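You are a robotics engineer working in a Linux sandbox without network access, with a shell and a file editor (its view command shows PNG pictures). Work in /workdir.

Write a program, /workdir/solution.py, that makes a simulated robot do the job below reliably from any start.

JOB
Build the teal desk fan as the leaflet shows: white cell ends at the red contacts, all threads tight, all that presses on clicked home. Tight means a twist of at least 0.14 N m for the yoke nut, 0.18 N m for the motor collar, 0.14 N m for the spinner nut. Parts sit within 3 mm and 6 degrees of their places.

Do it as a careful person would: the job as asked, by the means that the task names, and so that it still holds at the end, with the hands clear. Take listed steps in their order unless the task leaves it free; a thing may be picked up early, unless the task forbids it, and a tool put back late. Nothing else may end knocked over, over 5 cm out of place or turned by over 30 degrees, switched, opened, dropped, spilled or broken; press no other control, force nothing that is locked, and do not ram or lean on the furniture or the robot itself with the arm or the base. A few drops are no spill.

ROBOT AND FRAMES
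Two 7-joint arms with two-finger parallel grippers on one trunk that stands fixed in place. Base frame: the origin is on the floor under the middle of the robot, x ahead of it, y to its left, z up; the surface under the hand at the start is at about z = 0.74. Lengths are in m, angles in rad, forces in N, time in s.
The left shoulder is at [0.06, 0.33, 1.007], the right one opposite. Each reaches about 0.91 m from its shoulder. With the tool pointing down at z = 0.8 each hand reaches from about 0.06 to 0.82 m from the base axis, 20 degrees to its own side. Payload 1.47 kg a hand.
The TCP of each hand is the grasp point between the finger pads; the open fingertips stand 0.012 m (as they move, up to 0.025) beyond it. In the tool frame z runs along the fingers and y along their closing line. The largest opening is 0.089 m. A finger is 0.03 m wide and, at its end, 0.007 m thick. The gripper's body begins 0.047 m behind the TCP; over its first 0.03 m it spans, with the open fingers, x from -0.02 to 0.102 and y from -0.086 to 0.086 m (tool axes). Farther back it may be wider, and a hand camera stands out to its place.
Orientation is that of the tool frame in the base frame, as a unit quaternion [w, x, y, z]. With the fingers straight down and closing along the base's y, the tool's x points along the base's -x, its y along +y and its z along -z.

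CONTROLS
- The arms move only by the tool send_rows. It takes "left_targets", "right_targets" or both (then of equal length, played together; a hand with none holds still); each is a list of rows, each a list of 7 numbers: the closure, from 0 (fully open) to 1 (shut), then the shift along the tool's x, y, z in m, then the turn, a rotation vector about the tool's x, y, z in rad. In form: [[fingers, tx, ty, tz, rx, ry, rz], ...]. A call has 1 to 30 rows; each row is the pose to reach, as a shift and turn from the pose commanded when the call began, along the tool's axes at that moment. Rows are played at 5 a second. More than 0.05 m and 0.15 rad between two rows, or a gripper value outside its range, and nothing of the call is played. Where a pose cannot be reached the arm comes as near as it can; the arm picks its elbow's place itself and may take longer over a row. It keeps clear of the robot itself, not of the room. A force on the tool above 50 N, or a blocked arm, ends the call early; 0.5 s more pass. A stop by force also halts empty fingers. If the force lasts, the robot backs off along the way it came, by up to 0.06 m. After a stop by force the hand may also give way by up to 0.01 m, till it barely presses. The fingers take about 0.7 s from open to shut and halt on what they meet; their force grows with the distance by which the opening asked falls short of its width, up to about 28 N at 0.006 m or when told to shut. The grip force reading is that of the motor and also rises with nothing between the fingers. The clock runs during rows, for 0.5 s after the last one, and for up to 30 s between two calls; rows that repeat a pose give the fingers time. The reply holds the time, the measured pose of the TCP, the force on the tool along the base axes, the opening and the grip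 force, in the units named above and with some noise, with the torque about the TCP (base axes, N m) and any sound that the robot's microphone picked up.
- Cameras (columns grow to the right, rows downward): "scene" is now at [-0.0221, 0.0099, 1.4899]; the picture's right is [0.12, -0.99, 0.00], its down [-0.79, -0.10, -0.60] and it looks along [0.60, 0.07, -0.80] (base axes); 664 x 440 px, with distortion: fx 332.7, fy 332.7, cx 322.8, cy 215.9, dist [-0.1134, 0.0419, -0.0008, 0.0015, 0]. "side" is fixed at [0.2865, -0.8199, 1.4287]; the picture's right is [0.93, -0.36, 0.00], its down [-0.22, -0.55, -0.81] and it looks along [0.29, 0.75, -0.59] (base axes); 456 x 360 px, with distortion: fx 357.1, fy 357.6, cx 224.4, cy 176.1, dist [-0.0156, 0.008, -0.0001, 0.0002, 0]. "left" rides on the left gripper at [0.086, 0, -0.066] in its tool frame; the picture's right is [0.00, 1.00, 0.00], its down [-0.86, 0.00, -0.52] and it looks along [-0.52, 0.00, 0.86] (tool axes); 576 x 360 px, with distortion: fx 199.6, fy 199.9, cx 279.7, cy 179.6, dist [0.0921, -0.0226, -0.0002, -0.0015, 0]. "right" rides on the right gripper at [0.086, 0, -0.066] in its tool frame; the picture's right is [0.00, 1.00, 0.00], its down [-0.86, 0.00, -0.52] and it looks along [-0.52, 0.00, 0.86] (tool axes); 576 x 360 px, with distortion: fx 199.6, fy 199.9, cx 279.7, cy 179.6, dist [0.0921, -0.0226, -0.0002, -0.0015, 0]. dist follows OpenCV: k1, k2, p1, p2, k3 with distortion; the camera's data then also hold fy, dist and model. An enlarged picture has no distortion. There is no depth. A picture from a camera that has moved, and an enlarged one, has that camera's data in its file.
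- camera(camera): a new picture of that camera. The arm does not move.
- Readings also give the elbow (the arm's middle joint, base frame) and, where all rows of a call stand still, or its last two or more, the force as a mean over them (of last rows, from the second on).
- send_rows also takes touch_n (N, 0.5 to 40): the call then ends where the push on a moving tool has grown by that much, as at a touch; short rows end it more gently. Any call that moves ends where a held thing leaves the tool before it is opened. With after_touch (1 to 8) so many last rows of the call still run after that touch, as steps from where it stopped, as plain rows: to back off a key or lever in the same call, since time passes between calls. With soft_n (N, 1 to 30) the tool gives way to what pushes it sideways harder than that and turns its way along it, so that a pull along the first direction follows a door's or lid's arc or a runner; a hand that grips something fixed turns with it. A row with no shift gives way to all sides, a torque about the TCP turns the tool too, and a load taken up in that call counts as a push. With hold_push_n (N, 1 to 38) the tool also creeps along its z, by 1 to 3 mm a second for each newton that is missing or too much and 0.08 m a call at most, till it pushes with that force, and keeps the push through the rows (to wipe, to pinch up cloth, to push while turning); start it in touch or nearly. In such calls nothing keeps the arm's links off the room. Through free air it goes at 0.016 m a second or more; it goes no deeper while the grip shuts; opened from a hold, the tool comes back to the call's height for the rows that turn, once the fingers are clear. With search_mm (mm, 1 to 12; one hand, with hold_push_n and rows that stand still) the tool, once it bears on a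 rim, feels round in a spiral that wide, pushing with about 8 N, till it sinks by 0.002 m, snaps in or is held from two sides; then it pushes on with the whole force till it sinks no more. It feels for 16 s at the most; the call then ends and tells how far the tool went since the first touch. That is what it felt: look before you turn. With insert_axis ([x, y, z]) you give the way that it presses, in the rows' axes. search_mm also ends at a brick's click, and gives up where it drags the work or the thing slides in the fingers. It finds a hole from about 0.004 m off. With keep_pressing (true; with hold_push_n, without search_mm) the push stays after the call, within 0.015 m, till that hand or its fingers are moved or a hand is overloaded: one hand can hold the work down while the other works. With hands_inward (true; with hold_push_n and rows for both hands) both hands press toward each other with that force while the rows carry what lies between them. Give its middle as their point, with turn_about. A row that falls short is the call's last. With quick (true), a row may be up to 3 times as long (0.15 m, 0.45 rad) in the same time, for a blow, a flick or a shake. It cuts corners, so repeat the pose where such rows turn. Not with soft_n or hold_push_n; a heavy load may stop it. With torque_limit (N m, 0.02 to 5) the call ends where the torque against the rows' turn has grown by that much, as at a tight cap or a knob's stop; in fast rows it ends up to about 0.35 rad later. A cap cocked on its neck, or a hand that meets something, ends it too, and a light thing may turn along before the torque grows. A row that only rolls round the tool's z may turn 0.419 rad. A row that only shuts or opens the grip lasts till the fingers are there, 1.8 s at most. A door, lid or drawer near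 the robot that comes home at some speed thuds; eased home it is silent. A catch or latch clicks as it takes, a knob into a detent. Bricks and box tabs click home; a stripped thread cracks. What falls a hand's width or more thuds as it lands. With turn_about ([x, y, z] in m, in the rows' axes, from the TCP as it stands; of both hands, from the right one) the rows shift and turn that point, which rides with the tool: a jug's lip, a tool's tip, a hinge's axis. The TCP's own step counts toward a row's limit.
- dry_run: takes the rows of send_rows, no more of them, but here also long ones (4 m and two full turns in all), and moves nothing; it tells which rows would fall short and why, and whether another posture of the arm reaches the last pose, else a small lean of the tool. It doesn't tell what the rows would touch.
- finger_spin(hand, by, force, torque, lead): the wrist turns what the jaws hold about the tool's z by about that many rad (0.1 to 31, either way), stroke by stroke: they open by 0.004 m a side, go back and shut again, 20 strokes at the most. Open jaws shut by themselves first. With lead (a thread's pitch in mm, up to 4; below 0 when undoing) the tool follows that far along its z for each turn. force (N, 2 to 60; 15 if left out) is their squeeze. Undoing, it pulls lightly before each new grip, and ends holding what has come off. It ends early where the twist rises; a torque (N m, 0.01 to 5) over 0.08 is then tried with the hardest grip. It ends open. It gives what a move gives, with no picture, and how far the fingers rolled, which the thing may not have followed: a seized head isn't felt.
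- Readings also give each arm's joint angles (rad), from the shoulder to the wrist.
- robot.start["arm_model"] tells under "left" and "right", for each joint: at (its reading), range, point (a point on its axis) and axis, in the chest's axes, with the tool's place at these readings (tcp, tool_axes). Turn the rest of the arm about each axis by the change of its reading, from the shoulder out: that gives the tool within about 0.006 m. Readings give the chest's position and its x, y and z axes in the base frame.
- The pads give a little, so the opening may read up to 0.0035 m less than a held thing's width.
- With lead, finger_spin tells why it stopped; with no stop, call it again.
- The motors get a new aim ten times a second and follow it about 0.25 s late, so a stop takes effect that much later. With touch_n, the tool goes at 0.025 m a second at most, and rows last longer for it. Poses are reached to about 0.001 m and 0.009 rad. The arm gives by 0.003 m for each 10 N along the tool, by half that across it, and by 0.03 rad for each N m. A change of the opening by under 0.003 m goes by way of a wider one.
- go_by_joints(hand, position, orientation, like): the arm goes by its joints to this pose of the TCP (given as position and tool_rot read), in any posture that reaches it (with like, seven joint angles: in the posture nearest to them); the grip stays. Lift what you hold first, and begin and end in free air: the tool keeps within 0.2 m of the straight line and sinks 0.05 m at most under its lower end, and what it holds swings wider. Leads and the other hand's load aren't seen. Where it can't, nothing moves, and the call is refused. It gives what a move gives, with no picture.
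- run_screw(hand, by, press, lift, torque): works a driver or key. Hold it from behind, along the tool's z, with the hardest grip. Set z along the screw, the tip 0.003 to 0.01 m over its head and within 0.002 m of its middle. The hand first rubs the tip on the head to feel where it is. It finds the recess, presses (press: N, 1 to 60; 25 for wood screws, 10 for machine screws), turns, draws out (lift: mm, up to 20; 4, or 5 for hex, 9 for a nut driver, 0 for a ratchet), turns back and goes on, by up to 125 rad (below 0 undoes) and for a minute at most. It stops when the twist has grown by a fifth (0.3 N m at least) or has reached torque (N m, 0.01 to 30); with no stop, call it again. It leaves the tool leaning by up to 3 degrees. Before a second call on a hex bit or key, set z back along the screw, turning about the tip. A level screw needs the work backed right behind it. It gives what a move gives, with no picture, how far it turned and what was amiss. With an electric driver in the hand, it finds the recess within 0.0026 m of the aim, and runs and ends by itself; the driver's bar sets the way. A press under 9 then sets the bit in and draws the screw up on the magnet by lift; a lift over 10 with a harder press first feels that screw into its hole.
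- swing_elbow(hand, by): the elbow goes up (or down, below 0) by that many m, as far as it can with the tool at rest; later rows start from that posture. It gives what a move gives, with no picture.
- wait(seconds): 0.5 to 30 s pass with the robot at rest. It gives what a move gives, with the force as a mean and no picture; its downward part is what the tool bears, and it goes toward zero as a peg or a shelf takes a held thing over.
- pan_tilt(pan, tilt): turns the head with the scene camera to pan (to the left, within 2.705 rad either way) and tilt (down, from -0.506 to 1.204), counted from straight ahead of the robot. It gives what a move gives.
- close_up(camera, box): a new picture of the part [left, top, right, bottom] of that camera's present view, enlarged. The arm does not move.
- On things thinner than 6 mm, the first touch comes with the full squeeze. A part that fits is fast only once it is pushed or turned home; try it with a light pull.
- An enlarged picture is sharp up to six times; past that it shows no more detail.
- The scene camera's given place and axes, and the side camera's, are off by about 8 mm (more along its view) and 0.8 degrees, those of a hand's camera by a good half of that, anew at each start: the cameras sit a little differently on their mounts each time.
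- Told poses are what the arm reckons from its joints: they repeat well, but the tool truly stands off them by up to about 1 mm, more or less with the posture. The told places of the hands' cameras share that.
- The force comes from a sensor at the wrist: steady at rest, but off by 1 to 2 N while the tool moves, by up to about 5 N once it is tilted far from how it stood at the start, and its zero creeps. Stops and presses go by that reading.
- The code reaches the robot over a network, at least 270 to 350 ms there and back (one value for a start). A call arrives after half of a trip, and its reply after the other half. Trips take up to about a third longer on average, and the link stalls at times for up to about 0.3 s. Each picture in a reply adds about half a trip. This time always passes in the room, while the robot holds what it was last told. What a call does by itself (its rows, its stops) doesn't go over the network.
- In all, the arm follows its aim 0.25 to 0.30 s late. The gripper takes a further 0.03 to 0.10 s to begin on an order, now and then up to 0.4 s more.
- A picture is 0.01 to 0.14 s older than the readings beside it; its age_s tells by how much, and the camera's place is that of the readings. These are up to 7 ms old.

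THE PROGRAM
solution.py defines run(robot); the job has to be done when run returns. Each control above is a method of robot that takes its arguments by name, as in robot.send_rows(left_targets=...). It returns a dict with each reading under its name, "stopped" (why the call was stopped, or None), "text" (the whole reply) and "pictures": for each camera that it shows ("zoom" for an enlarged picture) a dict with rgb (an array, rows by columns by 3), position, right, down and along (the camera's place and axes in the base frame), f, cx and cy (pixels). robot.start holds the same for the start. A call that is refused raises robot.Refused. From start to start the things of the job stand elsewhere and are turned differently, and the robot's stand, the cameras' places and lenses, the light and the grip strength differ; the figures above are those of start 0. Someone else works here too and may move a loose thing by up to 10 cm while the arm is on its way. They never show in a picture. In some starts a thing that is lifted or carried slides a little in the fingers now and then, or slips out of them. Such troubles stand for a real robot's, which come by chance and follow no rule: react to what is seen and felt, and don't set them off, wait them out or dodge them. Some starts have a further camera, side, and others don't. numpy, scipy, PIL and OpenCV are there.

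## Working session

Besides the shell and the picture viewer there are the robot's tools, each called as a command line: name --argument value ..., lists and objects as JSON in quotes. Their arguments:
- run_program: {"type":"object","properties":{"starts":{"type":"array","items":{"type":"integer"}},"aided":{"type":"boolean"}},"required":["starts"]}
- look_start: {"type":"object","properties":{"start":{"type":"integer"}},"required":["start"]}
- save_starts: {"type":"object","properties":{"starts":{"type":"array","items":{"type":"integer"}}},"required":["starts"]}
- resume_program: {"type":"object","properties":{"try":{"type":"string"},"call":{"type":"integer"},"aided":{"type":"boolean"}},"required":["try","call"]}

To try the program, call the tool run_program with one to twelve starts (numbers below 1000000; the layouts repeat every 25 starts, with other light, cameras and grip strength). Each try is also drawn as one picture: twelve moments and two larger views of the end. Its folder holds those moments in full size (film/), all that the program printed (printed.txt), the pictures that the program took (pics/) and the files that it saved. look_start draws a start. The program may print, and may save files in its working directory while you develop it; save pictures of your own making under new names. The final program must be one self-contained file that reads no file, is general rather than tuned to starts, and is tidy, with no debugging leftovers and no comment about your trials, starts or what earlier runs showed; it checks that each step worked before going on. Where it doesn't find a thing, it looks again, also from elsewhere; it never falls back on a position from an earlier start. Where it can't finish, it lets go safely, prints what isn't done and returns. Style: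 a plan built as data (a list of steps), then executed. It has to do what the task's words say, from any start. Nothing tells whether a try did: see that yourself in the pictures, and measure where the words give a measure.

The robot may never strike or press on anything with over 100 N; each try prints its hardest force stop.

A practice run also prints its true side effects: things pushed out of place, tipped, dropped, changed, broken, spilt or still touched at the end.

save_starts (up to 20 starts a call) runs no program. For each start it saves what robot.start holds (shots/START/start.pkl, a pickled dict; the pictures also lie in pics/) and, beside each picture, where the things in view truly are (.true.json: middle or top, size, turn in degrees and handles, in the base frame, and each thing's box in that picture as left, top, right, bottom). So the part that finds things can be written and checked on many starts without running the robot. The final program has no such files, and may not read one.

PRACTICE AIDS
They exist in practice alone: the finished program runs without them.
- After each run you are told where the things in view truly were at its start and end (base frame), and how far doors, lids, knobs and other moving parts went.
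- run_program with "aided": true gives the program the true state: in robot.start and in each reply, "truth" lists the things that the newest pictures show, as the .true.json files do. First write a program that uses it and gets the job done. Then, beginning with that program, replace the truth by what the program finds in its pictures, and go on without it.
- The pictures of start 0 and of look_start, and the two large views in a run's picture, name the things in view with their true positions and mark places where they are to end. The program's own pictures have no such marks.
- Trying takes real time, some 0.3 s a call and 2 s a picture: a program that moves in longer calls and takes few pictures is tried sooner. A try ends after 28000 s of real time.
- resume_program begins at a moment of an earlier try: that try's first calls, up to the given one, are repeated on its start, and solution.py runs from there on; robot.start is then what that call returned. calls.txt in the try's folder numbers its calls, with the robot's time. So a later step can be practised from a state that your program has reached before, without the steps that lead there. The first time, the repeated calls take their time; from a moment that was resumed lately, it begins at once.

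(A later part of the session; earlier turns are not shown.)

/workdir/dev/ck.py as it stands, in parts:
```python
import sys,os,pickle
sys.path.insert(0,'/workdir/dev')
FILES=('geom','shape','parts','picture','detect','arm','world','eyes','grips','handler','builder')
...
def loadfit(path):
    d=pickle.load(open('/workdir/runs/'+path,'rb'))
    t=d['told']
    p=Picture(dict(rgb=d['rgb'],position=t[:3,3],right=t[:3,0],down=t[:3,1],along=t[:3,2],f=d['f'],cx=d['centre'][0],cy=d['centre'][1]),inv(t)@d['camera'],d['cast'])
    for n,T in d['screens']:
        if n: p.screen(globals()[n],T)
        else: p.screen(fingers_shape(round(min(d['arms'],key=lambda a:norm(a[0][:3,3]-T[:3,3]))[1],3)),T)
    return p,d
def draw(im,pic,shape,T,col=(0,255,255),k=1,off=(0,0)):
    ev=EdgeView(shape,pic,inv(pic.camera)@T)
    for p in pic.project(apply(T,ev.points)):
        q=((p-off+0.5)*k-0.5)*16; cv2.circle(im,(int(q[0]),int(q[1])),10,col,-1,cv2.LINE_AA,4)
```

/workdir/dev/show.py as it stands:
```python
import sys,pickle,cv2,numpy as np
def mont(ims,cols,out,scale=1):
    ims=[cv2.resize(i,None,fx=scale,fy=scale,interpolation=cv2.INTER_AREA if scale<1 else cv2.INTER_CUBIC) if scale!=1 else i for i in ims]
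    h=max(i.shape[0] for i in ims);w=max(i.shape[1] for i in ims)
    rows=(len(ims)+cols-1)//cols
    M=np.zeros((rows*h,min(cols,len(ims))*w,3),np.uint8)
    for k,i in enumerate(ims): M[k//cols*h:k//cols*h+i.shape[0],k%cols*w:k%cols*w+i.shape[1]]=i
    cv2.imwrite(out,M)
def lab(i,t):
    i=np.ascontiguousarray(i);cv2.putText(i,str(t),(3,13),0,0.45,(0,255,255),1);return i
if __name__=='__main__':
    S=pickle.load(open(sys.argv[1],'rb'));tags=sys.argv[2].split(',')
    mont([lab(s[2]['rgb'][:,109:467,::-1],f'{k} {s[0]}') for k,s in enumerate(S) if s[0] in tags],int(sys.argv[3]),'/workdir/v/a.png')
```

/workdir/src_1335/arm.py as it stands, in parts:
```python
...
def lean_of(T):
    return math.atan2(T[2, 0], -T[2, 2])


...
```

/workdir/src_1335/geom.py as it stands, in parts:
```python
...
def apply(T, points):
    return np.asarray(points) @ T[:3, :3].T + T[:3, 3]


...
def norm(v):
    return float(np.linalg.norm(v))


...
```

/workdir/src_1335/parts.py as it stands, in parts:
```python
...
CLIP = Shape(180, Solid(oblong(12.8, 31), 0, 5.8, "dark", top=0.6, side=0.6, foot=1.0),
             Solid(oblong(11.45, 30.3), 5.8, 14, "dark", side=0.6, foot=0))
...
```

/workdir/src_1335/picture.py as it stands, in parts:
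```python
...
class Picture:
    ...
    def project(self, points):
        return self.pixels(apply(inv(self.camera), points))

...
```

```bash
cd /workdir/runs/040_start161; ls | head; grep -n "" log.txt 2>/dev/null | sed -n '/clip/,$p' | cut -c1-190 | awk 'NR>10' | grep -v "^.*press " | sed -n 1,170p
```

```text
calls.txt
ck_0.pkl
ck_1.pkl
ck_10.pkl
ck_11.pkl
ck_12.pkl
ck_13.pkl
ck_14.pkl
ck_15.pkl
ck_16.pkl
31:[21 60s] TROUBLE the right hand has not felt the bench  
32:[23 62s] CHANGES 0.81 [(649, 413, 15, 15, 128.5), (3, 405, 29, 9, 198.5), (619, 402, 22, 11, 157.0), (33, 401, 59, 11, 409.0), (107, 387, 11, 10, 70.0), (593, 364, 7, 8, 42.0), (470, 358,
34:[27 73s] height 2.00 
35:[27 73s] touch left [0.56 0.37] 0.00 2.30 
38:[34 88s] height 2.05 
39:[34 88s] touch right [ 0.54 -0.43] 0.05 4.50 
40:[35 90s] CHECKPOINT 2 call 35 real 170 
41:[35 90s] === STEP 2 base 
42:[37 93s] CHANGES 0.80 [(625, 403, 39, 25, 379.5), (464, 399, 9, 10, 70.0), (615, 397, 8, 7, 42.0), (600, 370, 9, 9, 63.5), (154, 356, 19, 17, 141.0), (144, 354, 9, 8, 55.5), (118, 353, 19
43:[45 107s] spot base 0.83 #3
44:[45 107s] gauge base 0.83 0.73 [584.04  91.22 740.  ] 
45:[45 107s] spot base 0.73 #4
46:[45 107s] gauge base 0.77 0.62 [596.14  93.71 744.  ] 
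47:[45 107s] spot base 0.80 #5
48:[45 107s] gauge base 0.80 0.77 [593.45 107.56 740.  ] 
49:[45 107s] spot base 0.82 #6
50:[45 107s] gauge base 0.83 0.65 [578.98 105.39 744.  ] 
51:[45 107s] calibrate left 0.73 [  4.83   3.32   3.78 -12.97   4.18   8.58] 
52:[46 107s] spot cell2 0.76 #7
53:[46 107s] spot collar 0.91 #8
54:[46 107s] spot spinner 0.87 #9
55:[46 107s] spot nut 0.92 #10
56:[46 107s] site [ 0.41 -0.01  0.74] ['board', 'collar'] 
57:[55 131s] spot base 0.86 #11
58:[55 131s] gauge base 0.90 0.73 [582.68  97.59 744.  ] 
59:[55 131s] spot base 0.75 #12
60:[55 131s] gauge base 0.84 0.74 [586.13 105.99 744.  ] 
61:[55 131s] spot base 0.82 #13
62:[55 131s] gauge base 0.86 0.79 [594.22 102.05 742.  ] 
63:[55 131s] spot base 0.78 #14
64:[55 131s] gauge base 0.87 0.69 [590.6   93.09 744.  ] 
65:[55 131s] calibrate right 0.75 [ 2.43  2.11  4.93 -5.47  1.56  6.1 ] 
66:[56 131s] spot knob1 0.99 #15
67:[58 141s] spot board 0.95 #16
68:[58 141s] spot weight2 0.29 #17
69:[60 144s] last look board 0.82 1.00 [ 0.3  -0.08  0.    0.    0.   -0.37] #18
70:[62 149s] shut board 50.00 49.70 [ 0.1 -0.3  0.2] None 
71:[67 155s] held board firm 0.83 0.82 0.82 0.35 0.63 0.82 [-0.49  1.02  0.07  0.01  0.27  0.55] #19
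72:[69 160s] set down [ 0.41 -0.06 -0.18] [ 0.2 -0.1  0.8] 
73:[73 166s] spot collar 0.93 #20
74:[75 170s] last look collar 0.92 1.00 [ 0.1  -0.54  0.    0.    0.    0.  ] #21
75:[77 174s] shut collar 45.60 46.30 [ 0.  -0.1  0.2] None 
76:[82 181s] held collar firm 0.82 0.82 0.83 [-0.9   0.85 -0.63  0.3  -3.14  0.  ] #22
77:[84 185s] set down [-0.06  0.39  0.23] [-0.1 -0.3  0.7] 
78:[88 191s] spot base 0.88 #23
79:[90 196s] last look base 0.79 0.94 [ 0.25 -0.57  0.    0.    0.    0.33] #24
80:[92 200s] shut base 72.80 73.30 [ 0.1 -0.5  0. ] None 
81:[97 208s] held base firm 0.77 0.77 0.77 [ 0.27  0.66 -0.19  0.33 -2.51  2.69] #25
82:[99 213s] set down [0.15 0.01 0.09] [ 0.3 -0.4  0.1] 
83:[101 215s] CHECKPOINT 3 call 101 real 358 
84:[101 215s] === STEP 3 weight 
85:[103 218s] CHANGES 0.89 [(482, 437, 8, 4, 21.0), (630, 405, 34, 23, 310.5), (0, 405, 20, 10, 139.5), (463, 399, 10, 10, 78.0), (615, 397, 8, 7, 42.0), (600, 370, 9, 9, 63.5), (560, 352, 3
86:[109 218s] candidates clip2 [(0.61, array([ 0.62, -0.31,  0.75])), (0.63, array([ 0.62, -0.31,  0.75])), (0.53, array([ 0.53, -0.29,  0.75]))] 
87:[113 233s] VIEWS clip2 [ 0.62 -0.31  0.75] 0.05 #27
88:[113 233s] head 
89:[113 233s] spot knob2 0.99 #28
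90:[113 233s] on mat clip2 0.81 0.54 [ 0.62 -0.31  0.75] 0.00 #29
91:[113 233s] on mat clip2 0.83 0.58 [ 0.62 -0.31  0.75] 3.14 #30
92:[113 233s] on mat clip2 0.71 0.40 [ 0.62 -0.31  0.75] 1.57 #31
93:[113 233s] on mat clip2 0.92 0.83 [ 0.62 -0.31  0.75] 0.00 #32
94:[113 233s] spot clip2 0.81 #33
95:[115 236s] spot weight2 1.00 #34
96:[117 239s] last look weight2 0.76 1.00 [-0.23 -0.25  0.    0.    0.   -1.56] #35
97:[119 243s] shut weight2 64.00 64.00 [ 0.2 -0.2  0.3] None 
98:[123 248s] held weight2 firm 0.95 0.95 0.96 [-0.88  0.91 -0.32  0.06  4.47 -0.25] #36
99:[124 248s] locate base 0.75 0.64 [-0.19  0.46  0.    0.    0.    2.41] 0.77 #37
100:[126 253s] lower [-0.1  -0.06  2.23] [-0.1 -0.2 -0.9] [] None 
106:[131 258s] height 0.33 
107:[135 262s] locate weight2 0.89 0.88 [ 0.13 -0.16  0.    0.    0.   -8.63] 1.56 #38
108:[135 262s] after weight2 [ -51.93   14.16    4.      0.      0.   3132.96] [] 
109:[135 262s] CHECKPOINT 4 call 135 real 438 
110:[135 262s] === STEP 4 weight 
111:[137 265s] CHANGES 0.81 [(483, 437, 7, 4, 18.0), (617, 402, 26, 12, 187.5), (593, 364, 7, 8, 42.0), (582, 358, 9, 8, 56.0), (514, 352, 16, 8, 104.5), (468, 352, 29, 15, 227.0), (74, 351,
112:[139 269s] spot weight1 0.97 #39
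113:[141 273s] last look weight1 0.82 1.00 [ 0.04  0.14  0.    0.    0.   -0.1 ] #40
114:[143 277s] shut weight1 12.00 12.00 [ 0.6 -0.2 -0.3] None 
115:[146 281s] held weight1 firm 0.64 0.70 0.73 [ 0.81  0.25 -0.32 -0.14 -1.29  7.93] #41
116:[148 285s] set down [ 0.81 -0.74  0.33] [ 0.8 -0.3 -0.2] 
117:[152 291s] spot weight1 0.96 #42
118:[154 294s] last look weight1 0.68 1.00 [-0.08  0.15  0.    0.    0.    0.74] #43
119:[156 298s] shut weight1 64.00 64.00 [ 0.7 -0.3  2.2] None 
120:[160 302s] held weight1 firm 0.74 0.78 0.95 [ 0.43  0.15 -0.1   0.05  6.67 -0.32] #44
121:[161 302s] locate base 0.67 0.59 [-0.88 -0.38  0.    0.    0.   -6.01] 0.86 #45
122:[163 307s] lower [ 0.19 -0.32  2.4 ] [ 0.7 -0.3 -1.6] [] None 
129:[169 314s] height 0.10 
130:[173 317s] locate weight1 0.85 0.89 [-0.37 -0.28  0.    0.    0.    2.84] 1.60 #46
131:[173 317s] after weight1 [51.43 13.72  4.    0.    0.    2.84] [] 
132:[173 317s] CHECKPOINT 5 call 173 real 522 
133:[173 317s] === STEP 5 cell 
134:[175 320s] CHANGES 0.81 [(6, 406, 10, 7, 54.0), (33, 404, 38, 8, 249.0), (618, 402, 46, 24, 337.0), (460, 400, 15, 26, 298.0), (141, 350, 32, 24, 266.5), (69, 350, 16, 10, 108.5), (358, 
135:[177 324s] spot cell1 0.94 #47
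136:[177 324s] spot rack 0.81 #48
137:[179 327s] last look cell1 0.91 1.00 [-0.34 -0.33  0.    0.    0.   -0.36] #49
138:[181 331s] shut cell1 18.30 18.40 [ 0.1 -0.5  0.1] None 
139:[185 338s] held cell1 firm 0.82 0.82 0.82 [-0.02  0.89 -0.2   0.02 -2.56  0.07] #50
140:[186 338s] locate base 0.72 0.64 [0.19 0.42 0.   0.   0.   6.  ] 0.90 #51
141:[188 343s] lower [0.32 0.02 6.49] [ 1.  -0.1 -0.9] [] stopped in row 9 (right hand): the force on the tool changed by as much as was asked; the commanded pose now lies on the row's line,
150:[196 351s] height 1.19 
151:[200 355s] locate cell1 0.88 0.86 [ 0.24 -0.99  0.    0.    0.   -2.34] 1.87 #52
152:[200 355s] after cell1 [ 0.24 -4.99  7.6   0.    0.   -2.34] ['snap'] 
153:[200 355s] CHECKPOINT 6 call 200 real 583 
154:[200 355s] === STEP 6 cell 
155:[202 358s] CHANGES 0.81 [(658, 419, 6, 7, 30.0), (639, 408, 16, 11, 115.0), (624, 403, 14, 9, 84.0), (465, 399, 9, 9, 62.5), (593, 364, 7, 7, 36.0), (582, 357, 7, 8, 42.0), (522, 352, 7,
156:[204 361s] spot cell2 0.89 #53
157:[206 364s] last look cell2 0.86 1.00 [-0.31  0.    0.    0.    0.    1.81] #54
158:[208 368s] shut cell2 18.30 18.40 [ 1.1 -0.2 -0.6] None 
159:[212 372s] held cell2 firm 0.67 0.72 0.80 [ 1.18  0.18 -0.27 -0.    0.86  2.83] #55
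160:[213 372s] locate base 0.65 0.56 [ 0.41 -1.66  0.    0.    0.   -4.78] 0.94 #56
161:[215 378s] lower [0.21 0.05 6.16] [ 1.9 -0.8 -1.2] [] stopped in row 9 (left hand): the force on the tool changed by as much as was asked; the commanded pose now lies on the row's line, 
172:[225 389s] height 1.06 
173:[229 393s] locate cell2 0.74 0.87 [-1.47 -0.79  0.    0.    0.   -4.31] 2.04 #57
174:[229 393s] after cell2 [-1.47 29.21  7.6   0.    0.   -4.31] ['snap'] 
175:[229 393s] CHECKPOINT 7 call 229 real 647 
176:[229 393s] === STEP 7 dial board 
177:[231 396s] CHANGES 0.80 [(473, 419, 8, 9, 55.5), (642, 410, 9, 8, 55.5), (619, 402, 19, 10, 121.0), (465, 398, 8, 8, 49.0), (198, 351, 8, 7, 42.0), (230, 350, 7, 7, 36.0), (68, 350, 18, 
178:[233 399s] spot board 0.94 #58
179:[235 402s] last look board 0.79 1.00 [-0.2  -0.16  0.    0.    0.    4.28] #59
180:[237 407s] shut board 50.00 49.70 [ 0.3 -0.3 -0.1] None 
181:[241 411s] held board firm 0.63 0.72 0.74 0.40 0.56 0.74 [-0.28  0.95 -0.34 -0.02 -0.74  5.11] #60
182:[242 411s] locate base 0.77 0.51 [-1.69 -0.18  0.    0.    0.   -1.02] 0.99 #61
183:[244 416s] lower [ 0.14 -0.19  2.24] [ 0.6 -0.9 -0.1] [] None 
188:[248 420s] height 0.14 
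189:[252 424s] locate board 0.80 1.00 [-0.03  0.07  0.    0.    0.   12.06] 1.39 #62
190:[252 424s] after board [ -0.03 -41.93   8.     0.     0.    12.06] ['snap'] 
191:[252 424s] CHECKPOINT 8 call 252 real 698 
192:[252 424s] === STEP 8 shell 
193:[254 428s] CHANGES 0.79 [(473, 419, 8, 9, 55.5), (462, 418, 8, 9, 55.0), (654, 416, 7, 7, 36.0), (643, 410, 9, 8, 55.5), (618, 402, 8, 8, 48.5), (463, 398, 11, 10, 85.0), (583, 358, 8, 8
194:[256 431s] spot shell 0.77 #63
195:[258 436s] last look shell 0.85 0.81 [-0.18  0.49  0.    0.    0.   -0.66] #64
196:[260 440s] shut shell 7.10 8.00 [ 1.1 -0.5  0. ] None 
197:[264 446s] held shell firm 0.73 0.69 0.74 0.74 [ 1.64  0.   -0.41 -0.04 -2.48  0.76] #65
198:[265 446s] locate base 0.64 0.16 [ 0.57 -0.95  0.    0.    0.   -6.25] 2.14 #66
199:[267 454s] lower [ 0.26 -0.3   4.61] [ 1.7 -1.4 -2.2] [] stopped in row 21 (left hand): the force on the tool changed by as much as was asked; the commanded pose now lies on the row's li
208:[275 462s] height 0.81 
209:[279 467s] locate shell 0.68 0.95 [-1.2  -1.19  0.    0.    0.    1.77] 1.86 #67
210:[279 467s] after shell [-1.2  -1.19  7.    0.    0.    1.77] ['snap'] 
211:[279 467s] CHECKPOINT 9 call 279 real 767 
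212:[279 467s] === STEP 9 knob 
213:[281 470s] CHANGES 0.82 [(0, 405, 33, 10, 216.5), (67, 404, 14, 8, 89.5), (462, 398, 12, 13, 119.0), (517, 352, 7, 7, 36.0), (69, 350, 16, 10, 119.5), (45, 350, 10, 7, 54.0), (240, 349, 
214:[283 474s] spot knob1 0.97 #68
215:[285 477s] last look knob1 0.00 1.00 [0. 0. 0. 0. 0. 0.] #69
216:[286 479s] TROUBLE the knob1 is no longer under the hand as it seemed to be  
217:[288 482s] CHANGES 0.79 [(624, 403, 7, 8, 42.0), (0, 399, 100, 16, 713.5), (107, 390, 8, 8, 48.0), (105, 355, 9, 7, 48.0), (124, 354, 51, 28, 497.5), (517, 352, 7, 8, 42.0), (314, 271, 7
218:[290 485s] spot knob1 0.04 #70
219:[290 485s] spot knob1 0.13 #71
220:[290 485s] TROUBLE the knob1 is not where it was seen  
221:[292 488s] CHANGES 0.79 [(482, 436, 9, 5, 31.0), (641, 409, 7, 7, 36.0), (0, 404, 77, 11, 546.5), (79, 403, 7, 7, 36.0), (461, 398, 14, 24, 221.5), (242, 350, 8, 7, 42.0), (313, 271, 9, 
222:[298 488s] candidates knob1 [(0.97, array([0.55, 0.29, 0.75])), (0.95, array([0.55, 0.29, 0.75])), (0.89, array([0.55, 0.29, 0.75]))] 
223:[302 498s] VIEWS knob1 [0.55 0.29 0.75] 0.04 #73
224:[302 498s] head 
225:[302 498s] on mat knob1 0.98 0.93 [0.55 0.29 0.75] 0.00 #74
226:[302 498s] spot knob1 0.98 #75
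227:[304 501s] spot knob1 0.94 #76
228:[304 501s] spot knob1 0.94 #77
229:[306 504s] last look knob1 0.77 1.00 [-0.07 -0.27  0.    0.    0.    0.  ] #78
230:[306 504s] spot knob1 0.92 #79
231:[308 508s] shut knob1 19.60 20.00 [ 1.1 -0.2 -0.5] None 
232:[311 511s] held knob1 SUNK 0.57 0.73 0.74 [ 0.19  0.25  1.29 -0.01 -1.1  -0.01] #80
233:[312 511s] locate shell 0.88 0.71 [-0.39 -0.03  0.    0.    0.   -2.66] 1.61 #81
234:[314 516s] lower [ 0.18 -0.3   2.71] [ 0.8 -0.2 -0.7] [] None 
241:[320 523s] height -1.89 
242:[324 526s] locate knob1 0.85 1.00 [-0.21  0.06  0.    0.    0.   -0.  ] 0.00 #82
243:[324 526s] after knob1 [ -22.06  -42.21   28.      0.      0.   1570.8 ] ['snap'] 
244:[324 526s] CHECKPOINT 10 call 324 real 859 
245:[324 526s] === STEP 10 knob 
246:[326 530s] CHANGES 0.80 [(461, 415, 9, 12, 86.0), (0, 403, 81, 12, 571.5), (156, 357, 10, 9, 68.0), (102, 355, 8, 7, 42.0), (570, 354, 7, 7, 36.0), (124, 354, 12, 8, 73.5), (461, 350, 8,
247:[328 533s] spot knob2 0.95 #83
248:[328 533s] spot clip1 0.82 #84
249:[330 536s] last look knob2 0.74 1.00 [-0.19 -0.33  0.    0.    0.    0.  ] #85
250:[332 540s] shut knob2 19.60 20.00 [-0.1 -0.4 -0.1] None 
```

```bash
cd /workdir/runs/040_start161; sed -n '/STEP 15/,/STEP 16/p' log.txt | cut -c1-150 | grep -v " press \|CHANGES\|head $" | sed -n 1,125p
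```

```text
[520 876s] === STEP 15 clip 
[524 884s] spot clip1 0.84 #119
[524 884s] spot clip1 0.85 #120
[526 887s] last look clip1 0.76 1.00 [-0.14  0.27  0.    0.    0.   -6.08] #121
[526 887s] spot clip1 0.86 #122
[528 891s] shut clip1 30.80 31.00 [ 0.5 -0.8 -0.3] None 
[532 898s] held clip1 SUNK 0.58 0.76 0.80 [-0.06  0.93 -1.75 -0.01 -1.15  0.65] #123
[534 902s] set down [-0.31  0.09 -0.95] [ 0.5 -0.6  0. ] 
[538 907s] spot clip1 0.82 #124
[538 907s] spot clip1 0.94 #125
[540 910s] spot clip1 0.93 #126
[540 910s] spot clip1 0.93 #127
[542 913s] last look clip1 0.88 1.00 [ 0.03  0.19  0.    0.    0.   -1.35] #128
[542 913s] spot clip1 0.95 #129
[544 917s] shut clip1 30.80 31.00 [ 0.4 -0.7  0. ] None 
[549 925s] held clip1 firm 0.75 0.86 0.90 [-0.21  0.45  0.07 -0.06 -1.88  0.63] #130
[551 929s] set down [ 0.42 -0.27 -0.87] [ 0.5 -0.5  0.1] 
[556 937s] spot clip1 0.81 #131
[556 937s] spot clip1 0.81 #132
[558 940s] last look clip1 0.46 1.00 [ 0.41 -0.28  0.    0.    0.   12.83] #133
[558 940s] spot clip1 0.91 #134
[559 942s] TROUBLE the clip1 is no longer under the hand as it seemed to be  
[564 952s] spot clip1 0.92 #135
[564 952s] spot clip1 0.79 #136
[568 959s] spot clip1 0.64 #137
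[568 959s] spot clip1 0.86 #138
[570 963s] spot clip1 0.90 #139
[570 963s] spot clip1 0.82 #140
[572 966s] last look clip1 0.43 1.00 [0.24 0.15 0.   0.   0.   9.11] #141
[572 966s] spot clip1 0.93 #142
[573 968s] TROUBLE the clip1 is no longer under the hand as it seemed to be  
[578 978s] spot clip1 0.88 #143
[578 978s] spot clip1 0.88 #144
[580 982s] last look clip1 0.79 1.00 [ 0.05 -0.52  0.    0.    0.    3.88] #145
[580 982s] spot clip1 0.92 #146
[582 986s] shut clip1 30.80 31.00 [ 0.4 -0.3 -0.2] None 
[585 989s] REFUSED [ 0.28  0.17  0.    2.81 -0.01 -0.83  0.  ] [ 0.29  0.54  0.    1.49 -0.    1.48  0.  ] it found no way there; nothing moved 
[589 995s] held clip1 SUNK 0.53 0.75 0.81 [-0.26  1.02 -1.83 -1.68 -1.03 -6.75] #147
[591 999s] set down [-0.38  0.02 -0.74] [ 0.  -0.6  0.1] 
[595 1004s] spot clip1 0.84 #148
[595 1004s] spot clip1 0.94 #149
[597 1006s] spot clip1 0.94 #150
[597 1006s] spot clip1 0.94 #151
[599 1010s] last look clip1 0.89 1.00 [-0.16 -0.05  0.    0.    0.   -3.63] #152
[599 1010s] spot clip1 0.97 #153
[601 1014s] shut clip1 30.80 31.00 [ 0.3 -0.5  0. ] None 
[606 1021s] held clip1 firm 0.72 0.84 0.90 [-0.5   0.47  0.23 -0.22 -3.97  3.43] #154
[608 1025s] set down [-0.23  0.29 -1.  ] [ 0.1 -0.6  0.4] 
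[613 1032s] spot clip1 0.81 #155
[613 1032s] spot clip1 0.91 #156
[616 1037s] spot clip1 0.84 #157
[616 1037s] spot clip1 0.84 #158
[618 1041s] last look clip1 0.75 1.00 [ 0.27 -0.14  0.    0.    0.   -1.39] #159
[618 1041s] spot clip1 0.90 #160
[620 1044s] shut clip1 30.80 31.00 [ 0.6 -0.4  0. ] None 
[625 1052s] held clip1 SUNK 0.56 0.78 0.81 [-0.04  0.89 -1.74 -0.54 -1.13 -1.9 ] #161
[627 1056s] set down [-0.12 -0.06 -0.77] [ 0.2 -0.6  0. ] 
[631 1061s] spot clip1 0.83 #162
[631 1061s] spot clip1 0.83 #163
[633 1064s] last look clip1 0.56 1.00 [ 0.26 -0.07  0.    0.    0.    1.33] #164
[633 1064s] spot clip1 0.95 #165
[634 1066s] TROUBLE the clip1 is no longer under the hand as it seemed to be  
[638 1072s] spot clip1 0.91 #166
[638 1072s] spot clip1 0.91 #167
[640 1076s] last look clip1 0.70 1.00 [-1.22 -0.83  0.    0.    0.    4.93] #168
[640 1076s] spot clip1 0.94 #169
[642 1080s] shut clip1 30.80 31.00 [ 0.5 -0.4 -0.1] None 
[645 1082s] REFUSED [0.28 0.75 0.01 1.26 0.   1.7  0.01] [-0.19  0.32  0.    2.47 -1.32 -0.69  0.47] it found no way there; nothing moved 
[647 1085s] REFUSED [ 0.06  0.54 -0.01  1.87 -0.65  0.5   0.23] [-0.19  0.32  0.    2.47 -1.32 -0.69  0.47] it found no way there; nothing moved 
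[651 1090s] held clip1 firm 0.62 0.74 0.80 [-0.88 -0.22 -0.2   0.12 -3.53 -2.25] #170
[653 1094s] set down [-0.21  0.28 -1.12] [ 0.6 -0.6  0.5] 
[658 1102s] spot clip1 0.85 #171
[658 1102s] spot clip1 0.90 #172
[661 1108s] spot clip1 0.85 #173
[661 1108s] spot clip1 0.85 #174
[663 1112s] last look clip1 0.58 1.00 [ 0.16 -0.1   0.    0.    0.   -0.98] #175
[663 1112s] spot clip1 0.85 #176
[665 1115s] shut clip1 30.80 31.00 [ 0.3 -0.6  0. ] None 
[668 1118s] REFUSED [-0.27  0.41  0.01  2.54 -1.22 -0.92  0.21] [ 0.29  0.57  0.    1.54 -0.    1.4  -0.  ] it found no way there; nothing moved 
[672 1124s] held clip1 firm 0.93 0.95 0.99 [-0.5   1.06 -0.52 -0.12  4.89  1.72] #177
[674 1128s] set down [-0.12  0.02 -0.9 ] [ 0.7 -0.5  0. ] 
[679 1136s] spot clip1 0.87 #178
[679 1136s] spot clip1 0.87 #179
[681 1140s] last look clip1 0.80 1.00 [-0.09 -0.56  0.    0.    0.    1.51] #180
[681 1140s] spot clip1 0.92 #181
[683 1143s] shut clip1 30.80 31.00 [ 0.6 -0.5 -0.2] None 
[688 1151s] held clip1 SUNK 0.56 0.78 0.83 [-0.26  1.39 -1.71 -1.61 -0.93 -7.06] #182
[690 1155s] set down [-0.2   0.07 -0.79] [ 0.4 -0.4  0.3] 
[694 1163s] spot clip1 0.86 #183
[694 1163s] spot clip1 0.86 #184
[696 1166s] last look clip1 0.57 1.00 [-0.51  0.03  0.    0.    0.   -4.48] #185
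[696 1166s] spot clip1 0.86 #186
[698 1170s] shut clip1 30.80 31.00 [ 0.7 -0.5 -0.2] None 
[702 1174s] held clip1 firm 0.60 0.60 0.77 [-0.14  0.81  0.31  0.11 -0.37 -0.73] #187
[703 1174s] locate yoke 0.74 0.29 [-0.29 -0.74  0.    0.    0.    3.43] 1.86 #188
[705 1179s] lower [0.25 0.24 4.59] [ 0.6 -0.8  0.9] [] stopped in row 7 (right hand): the force on the tool changed by as much as was asked; the comma
[712 1186s] height 4.09 
[712 1186s] NOT HOME 4.09 ['pop'] 
[715 1188s] held clip1 firm 0.61 0.61 0.75 [-0.08  0.09  0.1   0.07  0.13 -1.1 ] #189
[716 1188s] locate yoke 0.73 0.29 [-0.07  0.14  0.    0.    0.   -6.06] 1.80 #190
[718 1193s] lower [-0.41  0.11  4.29] [ 0.5 -1.   0.9] ['snap'] stopped in row 7 (right hand): the force on the tool changed by as much as was asked; 
[725 1200s] height 3.89 
[725 1200s] NOT HOME 3.89 ['snap', 'pop'] 
[728 1203s] held clip1 firm 0.61 0.61 0.74 [-0.01 -0.    0.01  0.04  0.24 -0.5 ] #191
[729 1203s] locate yoke 0.74 0.29 [-0.16  0.25  0.    0.    0.   -4.36] 1.78 #192
[731 1208s] lower [-0.08 -0.22  4.28] [ 0.3 -1.   1.2] ['snap'] stopped in row 7 (right hand): the force on the tool changed by as much as was asked; 
[737 1214s] height 3.68 
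[741 1218s] locate clip1 0.59 0.57 [-6.   -0.24  0.    0.    0.    3.01] 4.81 #193
[741 1218s] after clip1 [ 70.    -0.24 105.5    0.     0.     3.01] ['snap'] 
[741 1218s] CHECKPOINT 16 call 741 real 1991 
[741 1218s] === STEP 16 motor 
```

```bash
cd /workdir; cat > /tmp/t5.py <<'E'
import sys
A=sys.argv[1:]
sys.argv=['x']
sys.path.insert(0,'/workdir/dev')
from ck import *
tiles=[]
for n in A[1:]:
    p,d=loadfit(f'{A[0]}/fits/{int(n):03d}.pkl')
    im=d['rgb'].copy()
    q=p.project(apply(d['pose'],CLIP.corners)); c=q.mean(0); r=int(max(np.ptp(q,axis=0))*0.62)+4
    x0,y0=int(c[0]-r),int(c[1]-r)
    M=np.float32([[1,0,-x0],[0,1,-y0]]); crop=cv2.warpAffine(im,M,(2*r,2*r))
    k=300/(2*r); crop=cv2.resize(crop,(300,300),interpolation=cv2.INTER_CUBIC)
    crop=np.uint8(255*(np.clip(crop/160.,0,1))**0.6)
    raw=crop.copy()
    draw(crop,p,CLIP,d['pose'],k=k,off=(x0,y0))
    t=p.project(apply(d['pose'],np.array([[0,0,0.007],[0,0,0.02]]))); t=((t-(x0,y0))*k).astype(int)
    cv2.arrowedLine(crop,tuple(t[0]),tuple(t[1]),(255,0,0),1)
    cv2.putText(raw,n,(5,20),0,0.7,(255,0,0),2)
    tiles.append(np.vstack([raw,crop]))
while len(tiles)%6: tiles.append(np.zeros_like(tiles[0]))
out=np.vstack([np.hstack(tiles[i:i+6]) for i in range(0,len(tiles),6)])
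cv2.imwrite('/workdir/v/t5.png',out[:,:,::-1])
E
python /tmp/t5.py 040_start161 122 123 129 130 134 169 170 176 177 181 182 187
```

```text
(no output)
```

View /workdir/v/t5.png

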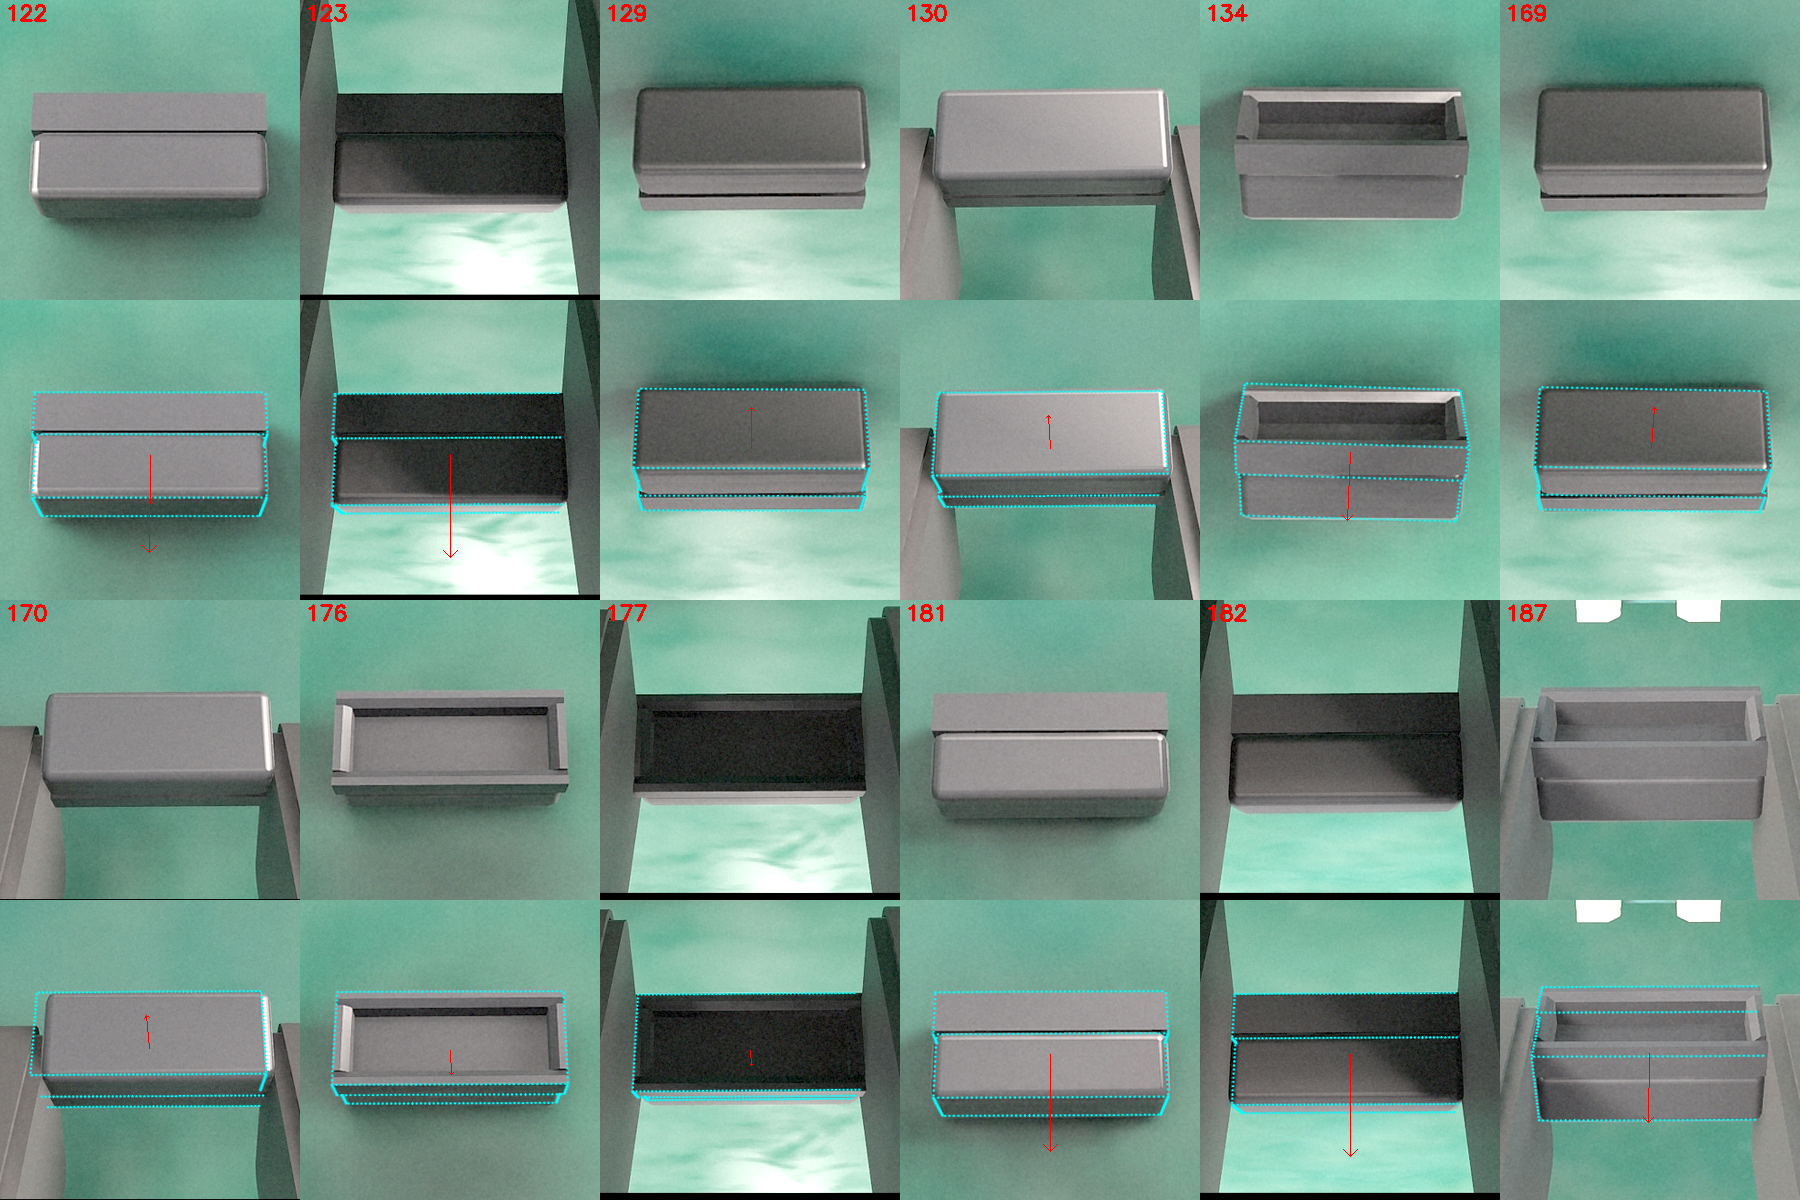

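```bash
cd /workdir; cat > /tmp/t6.py <<'E'
import sys
A=sys.argv[1:]
sys.argv=['x']
sys.path.insert(0,'/workdir/dev')
from ck import *
np.set_printoptions(precision=2,suppress=True)
for n in A[1:]:
    p,d=loadfit(f'{A[0]}/fits/{int(n):03d}.pkl')
    T=d['pose']; c=apply(T,CLIP.middle); ray=p.camera[:3,3]-c
    tool=min(d['arms'],key=lambda a:norm(a[0][:3,3]-c))[0]
    print(n,'mid',np.round(c*1000),'z',T[:3,2],'ray',ray/norm(ray),'tool z',tool[:3,2],'lean',round(lean_of(tool),2),'tcp',np.round(tool[:3,3]*1000))
E
python /tmp/t6.py 040_start161 120 122 123 125 127 129 130 132 134 146 147 153 154 156 160 161 163 165 169 170 172 176 177 181 182 186 187; grep -n "RIGHTING_LEANS =" src/*.py; grep -n "def lean_of" -A5 src/*.py;  grep -n "def tool_down" -A6 src/*.py
```

```text
120 mid [ 479. -239.  746.] z [0.39 0.92 0.  ] ray [0.14 0.34 0.93] tool z [-0.34 -0.77 -0.54] lean 1.0 tcp [ 500. -193.  795.]
122 mid [ 478. -239.  746.] z [0.39 0.92 0.  ] ray [0.09 0.24 0.97] tool z [-0.33 -0.77 -0.54] lean 1.0 tcp [ 489. -214.  781.]
123 mid [ 541. -187.  781.] z [-0.2  -0.06  0.98] ray [0.9  0.25 0.35] tool z [-0.34 -0.1  -0.93] lean -0.37 tcp [ 559. -181.  794.]
125 mid [ 549. -184.  746.] z [0.94 0.35 0.  ] ray [0.5  0.12 0.86] tool z [-0. -0. -1.] lean -0.0 tcp [ 546. -185.  813.]
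127 mid [ 547. -184.  746.] z [0.94 0.35 0.  ] ray [0.82 0.29 0.49] tool z [-0.51 -0.19 -0.84] lean -0.57 tcp [ 573. -174.  811.]
129 mid [ 548. -184.  746.] z [0.94 0.33 0.  ] ray [0.86 0.31 0.4 ] tool z [-0.51 -0.19 -0.84] lean -0.58 tcp [ 557. -179.  788.]
130 mid [ 541. -187.  790.] z [0.15 0.04 0.99] ray [-0.14 -0.07  0.99] tool z [ 0.71  0.21 -0.67] lean 0.84 tcp [ 517. -194.  794.]
132 mid [ 533. -190.  747.] z [0. 0. 1.] ray [0.57 0.15 0.81] tool z [ 0.  0. -1.] lean 0.0 tcp [ 547. -185.  814.]
134 mid [ 533. -190.  746.] z [-0.96 -0.27  0.  ] ray [0.62 0.19 0.76] tool z [ 0.  0. -1.] lean 0.0 tcp [ 539. -187.  786.]
146 mid [ 533. -190.  746.] z [-0.95 -0.3   0.  ] ray [-0.24 -0.08  0.97] tool z [ 0.8   0.24 -0.54] lean 0.99 tcp [ 507. -197.  781.]
147 mid [ 540. -188.  781.] z [-0.2  -0.06  0.98] ray [0.9  0.26 0.35] tool z [-0.34 -0.1  -0.93] lean -0.37 tcp [ 559. -181.  794.]
153 mid [ 547. -185.  746.] z [0.96 0.3  0.  ] ray [0.88 0.25 0.41] tool z [-0.52 -0.16 -0.84] lean -0.57 tcp [ 557. -182.  789.]
154 mid [ 541. -188.  790.] z [0.16 0.04 0.99] ray [-0.15 -0.07  0.99] tool z [ 0.71  0.22 -0.67] lean 0.84 tcp [ 516. -195.  794.]
156 mid [ 538. -192.  746.] z [-0.98 -0.2   0.  ] ray [0.55 0.17 0.82] tool z [ 0.  0. -1.] lean 0.0 tcp [ 547. -185.  814.]
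160 mid [ 538. -192.  746.] z [-0.98 -0.19  0.  ] ray [-0.24 -0.06  0.97] tool z [ 0.82  0.16 -0.55] lean 0.99 tcp [ 512. -196.  780.]
161 mid [ 541. -188.  781.] z [-0.2  -0.06  0.98] ray [0.9  0.26 0.35] tool z [-0.34 -0.1  -0.93] lean -0.37 tcp [ 559. -182.  794.]
163 mid [ 549. -184.  747.] z [0. 0. 1.] ray [0.5  0.13 0.86] tool z [-0. -0. -1.] lean -0.0 tcp [ 545. -186.  814.]
165 mid [ 550. -184.  746.] z [0.96 0.29 0.  ] ray [0.62 0.17 0.76] tool z [-0. -0. -1.] lean -0.0 tcp [ 555. -182.  786.]
169 mid [ 549. -185.  746.] z [0.97 0.24 0.  ] ray [0.88 0.24 0.4 ] tool z [-0.52 -0.15 -0.84] lean -0.57 tcp [ 562. -181.  788.]
170 mid [ 539. -187.  791.] z [0.11 0.12 0.99] ray [-0.09 -0.13  0.99] tool z [ 0.52  0.53 -0.67] lean 0.84 tcp [ 522. -204.  794.]
172 mid [ 522. -206.  747.] z [ 0. -0. -1.] ray [-0.31 -0.29  0.9 ] tool z [-0. -0. -1.] lean 0.0 tcp [ 536. -192.  813.]
176 mid [ 522. -206.  747.] z [ 0. -0. -1.] ray [-0.17 -0.21  0.96] tool z [ 0.56  0.62 -0.54] lean 1.0 tcp [ 503. -227.  779.]
177 mid [ 540. -189.  776.] z [-0.94 -0.28 -0.21] ray [0.89 0.25 0.38] tool z [-0.34 -0.11 -0.93] lean -0.37 tcp [ 557. -182.  795.]
181 mid [ 542. -186.  746.] z [-0.95 -0.3   0.  ] ray [-0.24 -0.09  0.97] tool z [ 0.8   0.26 -0.55] lean 0.99 tcp [ 515. -194.  781.]
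182 mid [ 541. -189.  780.] z [-0.14 -0.15  0.98] ray [0.67 0.66 0.35] tool z [-0.26 -0.25 -0.93] lean -0.37 tcp [ 554. -174.  794.]
186 mid [ 546. -178.  747.] z [0. 0. 1.] ray [-0.44 -0.4   0.81] tool z [ 0.  0. -1.] lean -0.0 tcp [ 551. -174.  786.]
187 mid [421.  66. 925.] z [ 0. -0.  1.] ray [-0.02 -0.66  0.75] tool z [ 0. -0. -1.] lean 0.0 tcp [422.  72. 947.]
src/grips.py:62:RIGHTING_LEANS = np.radians((-33, 57))
src/arm.py:33:def lean_of(T):
src/arm.py-34-    return math.atan2(T[2, 0], -T[2, 2])
src/arm.py-35-
src/arm.py-36-
src/arm.py-37-def backed(T, distance):
src/arm.py-38-    return T @ pose((0, 0, -distance))
src/arm.py:23:def tool_down(x, y, z, yaw=0.0, lean=0.0):
src/arm.py-24-    """A tool pose with the camera on the side of yaw, and the fingers leaning that way."""
src/arm.py-25-    return flat(x, y, z, yaw) @ pose(rotvec=(0, -lean, 0)) @ DOWN
src/arm.py-26-
src/arm.py-27-
src/arm.py-28-def heading_of(T):
src/arm.py-29-    """The side on which a tool's camera is."""
```

```bash
cd /workdir; sed -n 1,104p src/grips.py; cat dev/x_drop2.py | head -60; ls dev; grep -n "def fingertip" -A4 src/*.py
```

```text
# --------------------------------------------------------------------------
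# Ways to take hold of the parts
# --------------------------------------------------------------------------

@dataclass(frozen=True)
class Grip:
    """The fingers close on width round the place at, their tips as low as tip (mm, in the part's frame).

    turns are the sides (degrees) on which the hand's camera may be.
    """
    width: float
    tip: float
    turns: tuple = (0,)
    at: tuple = (0, 0)
    cost: float = 0.0

    def tool(self, turn, lean=0.0):
        """The tool's pose in the part's frame."""
        heel = 11.5 * np.clip(lean / 0.6, -1, 1)
        height = self.tip + (15.5 - abs(heel)) * abs(math.sin(lean))
        tips = tool_down(self.at[0] * MM, self.at[1] * MM, height * MM, math.radians(turn), lean)
        return tips @ pose((heel * MM, 0, -fingertip(self.width * MM)))


EVERY_SIDE = tuple(range(0, 360, 15))

FITTING_GRIPS = {
    BASE: [Grip(73.3, 12.5, (90, 270), (0, -4))],
    WEIGHT: [Grip(64, 10.5, (0,)), Grip(12, 12, (90,), cost=0.5)],
    CELL: [Grip(18.4, 3.5, (0, 180))],
    BOARD: [Grip(49.7, 15, (90,)), Grip(21.2, 7, (0,), cost=1.0)],
    SHELL: [Grip(8, 33.5, EVERY_SIDE, (0, 14))],
    KNOB: [Grip(20, 3)],
    YOKE: [Grip(8, 68, (90, 270), (76, 0))],
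    NUT: [Grip(30, 5)],
    DRUM: [Grip(38, 7, (90,)), Grip(38, 7, (60, 75, 105, 120), cost=0.5), Grip(38, 7, (0, 30, 150), cost=1.0)],
    CLIP: [Grip(31, 4, (0, 180), (6, 0))],
    MOTOR: [Grip(22, 17.5, (90,))],
    COLLAR: [Grip(46.3, 4)],
    IMPELLER: [Grip(26, 12.7, (0, 18, 36, 54))],
    SPINNER: [Grip(22.4, 2.5)],
    GRILLE: [Grip(42.2, 25)],
    CAP: [Grip(38, 8.2)],
}

FETCHING_GRIPS = {
    **FITTING_GRIPS,
    WEIGHT: [Grip(12, 3, (90,)), Grip(64, 3, (0,), cost=0.3), Grip(12, 3, (90,), (0, -18), 3.0)],
    CELL: [Grip(18.4, tip, (0, 180), (x, 0), abs(x) / 20 + tip / 5) for x in (0, -12, 12, -24, 24) for tip in (3.5, 6.5)],
    BOARD: [Grip(49.7, 12, (90,)), Grip(21.2, 3, (0,)), Grip(5.9, 20, EVERY_SIDE[::2], (22, 0), 2.0)],
    YOKE: [Grip(8, 55, (90, 270), (76, 0)), Grip(26, 55, (0, 180), (76, 0), cost=0.3)],
    DRUM: [Grip(38, 6, EVERY_SIDE[:12])],
    CLIP: [Grip(12.8, 2.5, (90,)), Grip(31, 2.5, (0,)), Grip(12.8, 2.5, (90,), (0, -8), 3.0)],
    MOTOR: [Grip(22, 4, (90,)), Grip(28, 4, (0, 15, 30, 150, 165)), Grip(5.9, 38, EVERY_SIDE[:12:2], cost=2.0)],
    CAP: [Grip(38, 2.5)],
}

LEANS = np.radians((-33, -24, -14, 0, 15, 26, 33, 38, 42, 46, 50, 53, 56, 59, 62))
SKEWS = (-45, -38, -30, -22, -15, -7, 0, 7, 15, 22, 30, 38, 45)
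RIGHTING_LEANS = np.radians((-33, 57))
HELD_BY_A_ROUND = (BOARD, SHELL, DRUM, IMPELLER)
SLIDES = {YOKE: (2.5, 14.5, 26.5, 35), BOARD: (2.5, 13)}
HANDLES = {YOKE: (1, 2), BOARD: (0, 1, 4, 5), MOTOR: (0, 2), COLLAR: (1,)}


@dataclass
class Grasp:
    """hold is the part's pose in the tool's frame. The fingers may meet it up to slack sooner than at width."""
    arm: Arm
    part: Part
    tool: np.ndarray
    hold: np.ndarray
    width: float
    cost: float
    slack: float = 0.0
    gap: float = OPEN
    near: bool = False

    @property
    def depth(self):
        """How far the hand must draw back for its fingertips to be clear of the part."""
        return fingertip(self.width) - apply(self.hold, self.part.shape.corners)[:, 2].min()

    def resemblance(self, other):
        """1 for much the same grasp, a half if only the fingers come to the same places, else 0."""
        if other.part is not self.part:
            return 0
        turns = (norm(rotvec(inv(self.tool @ flat(yaw=yaw)) @ other.tool)) for yaw in (0, math.pi))
        same, mirrored = (turn + 30 * norm((self.tool - other.tool)[:3, 3]) < 0.7 for turn in turns)
        return 1 if same and other.arm is self.arm else 0.5 * (same or mirrored)

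    @property
    def lookout(self):
        return backed(self.tool, max(self.depth + 0.035, 0.9 * self.part.shape.radius + 0.01))


def named_grasps(arm, part, grips, leans=(0.0,), skews=(0,)):
    """The grasps that grips stand for. With a skew (degrees) the closing fingers turn the part into line."""
    for grip, lean, skew in itertools.product(grips, leans, skews):
        if abs(skew) > 7 and not 8 < grip.width < 25:
            continue
        slack = 0.7 * MM * abs(skew) if part.shape.period else 0.0


# drop injection (development only): step -> offset of the part from its place in the base frame (mm), extra height
DROPS = {157: {16: (42, 8, 0)}, 158: {16: (-40, -12, 5)}, 159: {16: (10, 42, 10)}, 160: {16: (-25, 25, 25)},
         161: {14: (40, -10, 10), 17: (-30, 20, 0)}, 162: {15: (10, 45, 10), 18: (-30, -15, 0)}, 163: {22: (20, 25, 5), 21: (-30, 20, 0)},
         164: {19: (25, 20, 5)}}
START = int(os.getcwd().split('start')[-1])
DROPPED = set()
_sight_up = Builder.sight_up


def dropping_sight_up(builder, arm, step):
    number = PLAN.index(step)
    if number not in DROPS.get(START, ()) or number in DROPPED:
        return _sight_up(builder, arm, step)
    DROPPED.add(number)
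    host = builder.world.parts[step.host]
    like = builder.placings(arm, step, arm.hold, arm.width, host.pose @ step.place)[0][1]
    offset = np.array(DROPS[START][number], float) * MM
    if step.shape is CLIP and number == 15:
        offset[1] *= -np.sign(like[1, 3])
    T = shifted(like @ inv(arm.hold) @ pose((0, 0, -step.entry - step.view[1])), offset)
    while builder.room_now(arm, T) < 0.009:
        T = raised(T, 0.003)
    builder.travel(arm, T)
    trace('INJECTED DROP', arm.held.name, (arm.pose @ arm.hold - host.pose @ step.place)[:3, 3] * 1000)
    arm.follow(min(OPEN, arm.width + 0.008), arm.aim, arm.aim)
    builder.check_hold(arm, dict(stopped='left the tool'))


Builder.sight_up = dropping_sight_up
around.py
base.py
build.py
cal3.pkl
calls.py
chroma.py
ck.py
crop.py
d1.py
d2.py
d3.py
d4.py
ends.py
hooks.py
kin.py
lay.py
layouts.pkl
leaf.py
lib.py
lint.py
meas.py
mklay.py
mont.py
offers.py
px.py
rect.py
rep.py
room.py
servo.py
show.py
sim.py
sim2.py
sounds.py
sub.py
t.py
t1.py
tab.py
tcal.py
tcal2.py
tclip.py
tdet.py
tends.py
tfind.py
tgrasp.py
theld.py
tik.py
tlast.py
trefused.py
tright.py
tsurvey.py
tune.py
x1.py
x2.py
x_drop.py
x_drop2.py
x_flip.py
x_hand.py
x_map.py
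x_pop.py
x_reach.py
x_touch.py
x_under.py
xlib.py
yokes.py
src/arm.py:18:def fingertip(gap):
src/arm.py-19-    """How far the fingertips stand beyond the TCP."""
src/arm.py-20-    return math.sqrt(0.055 ** 2 - (0.035465 - (OPEN - min(gap, OPEN)) / 2) ** 2) - 0.030039
src/arm.py-21-
src/arm.py-22-
```

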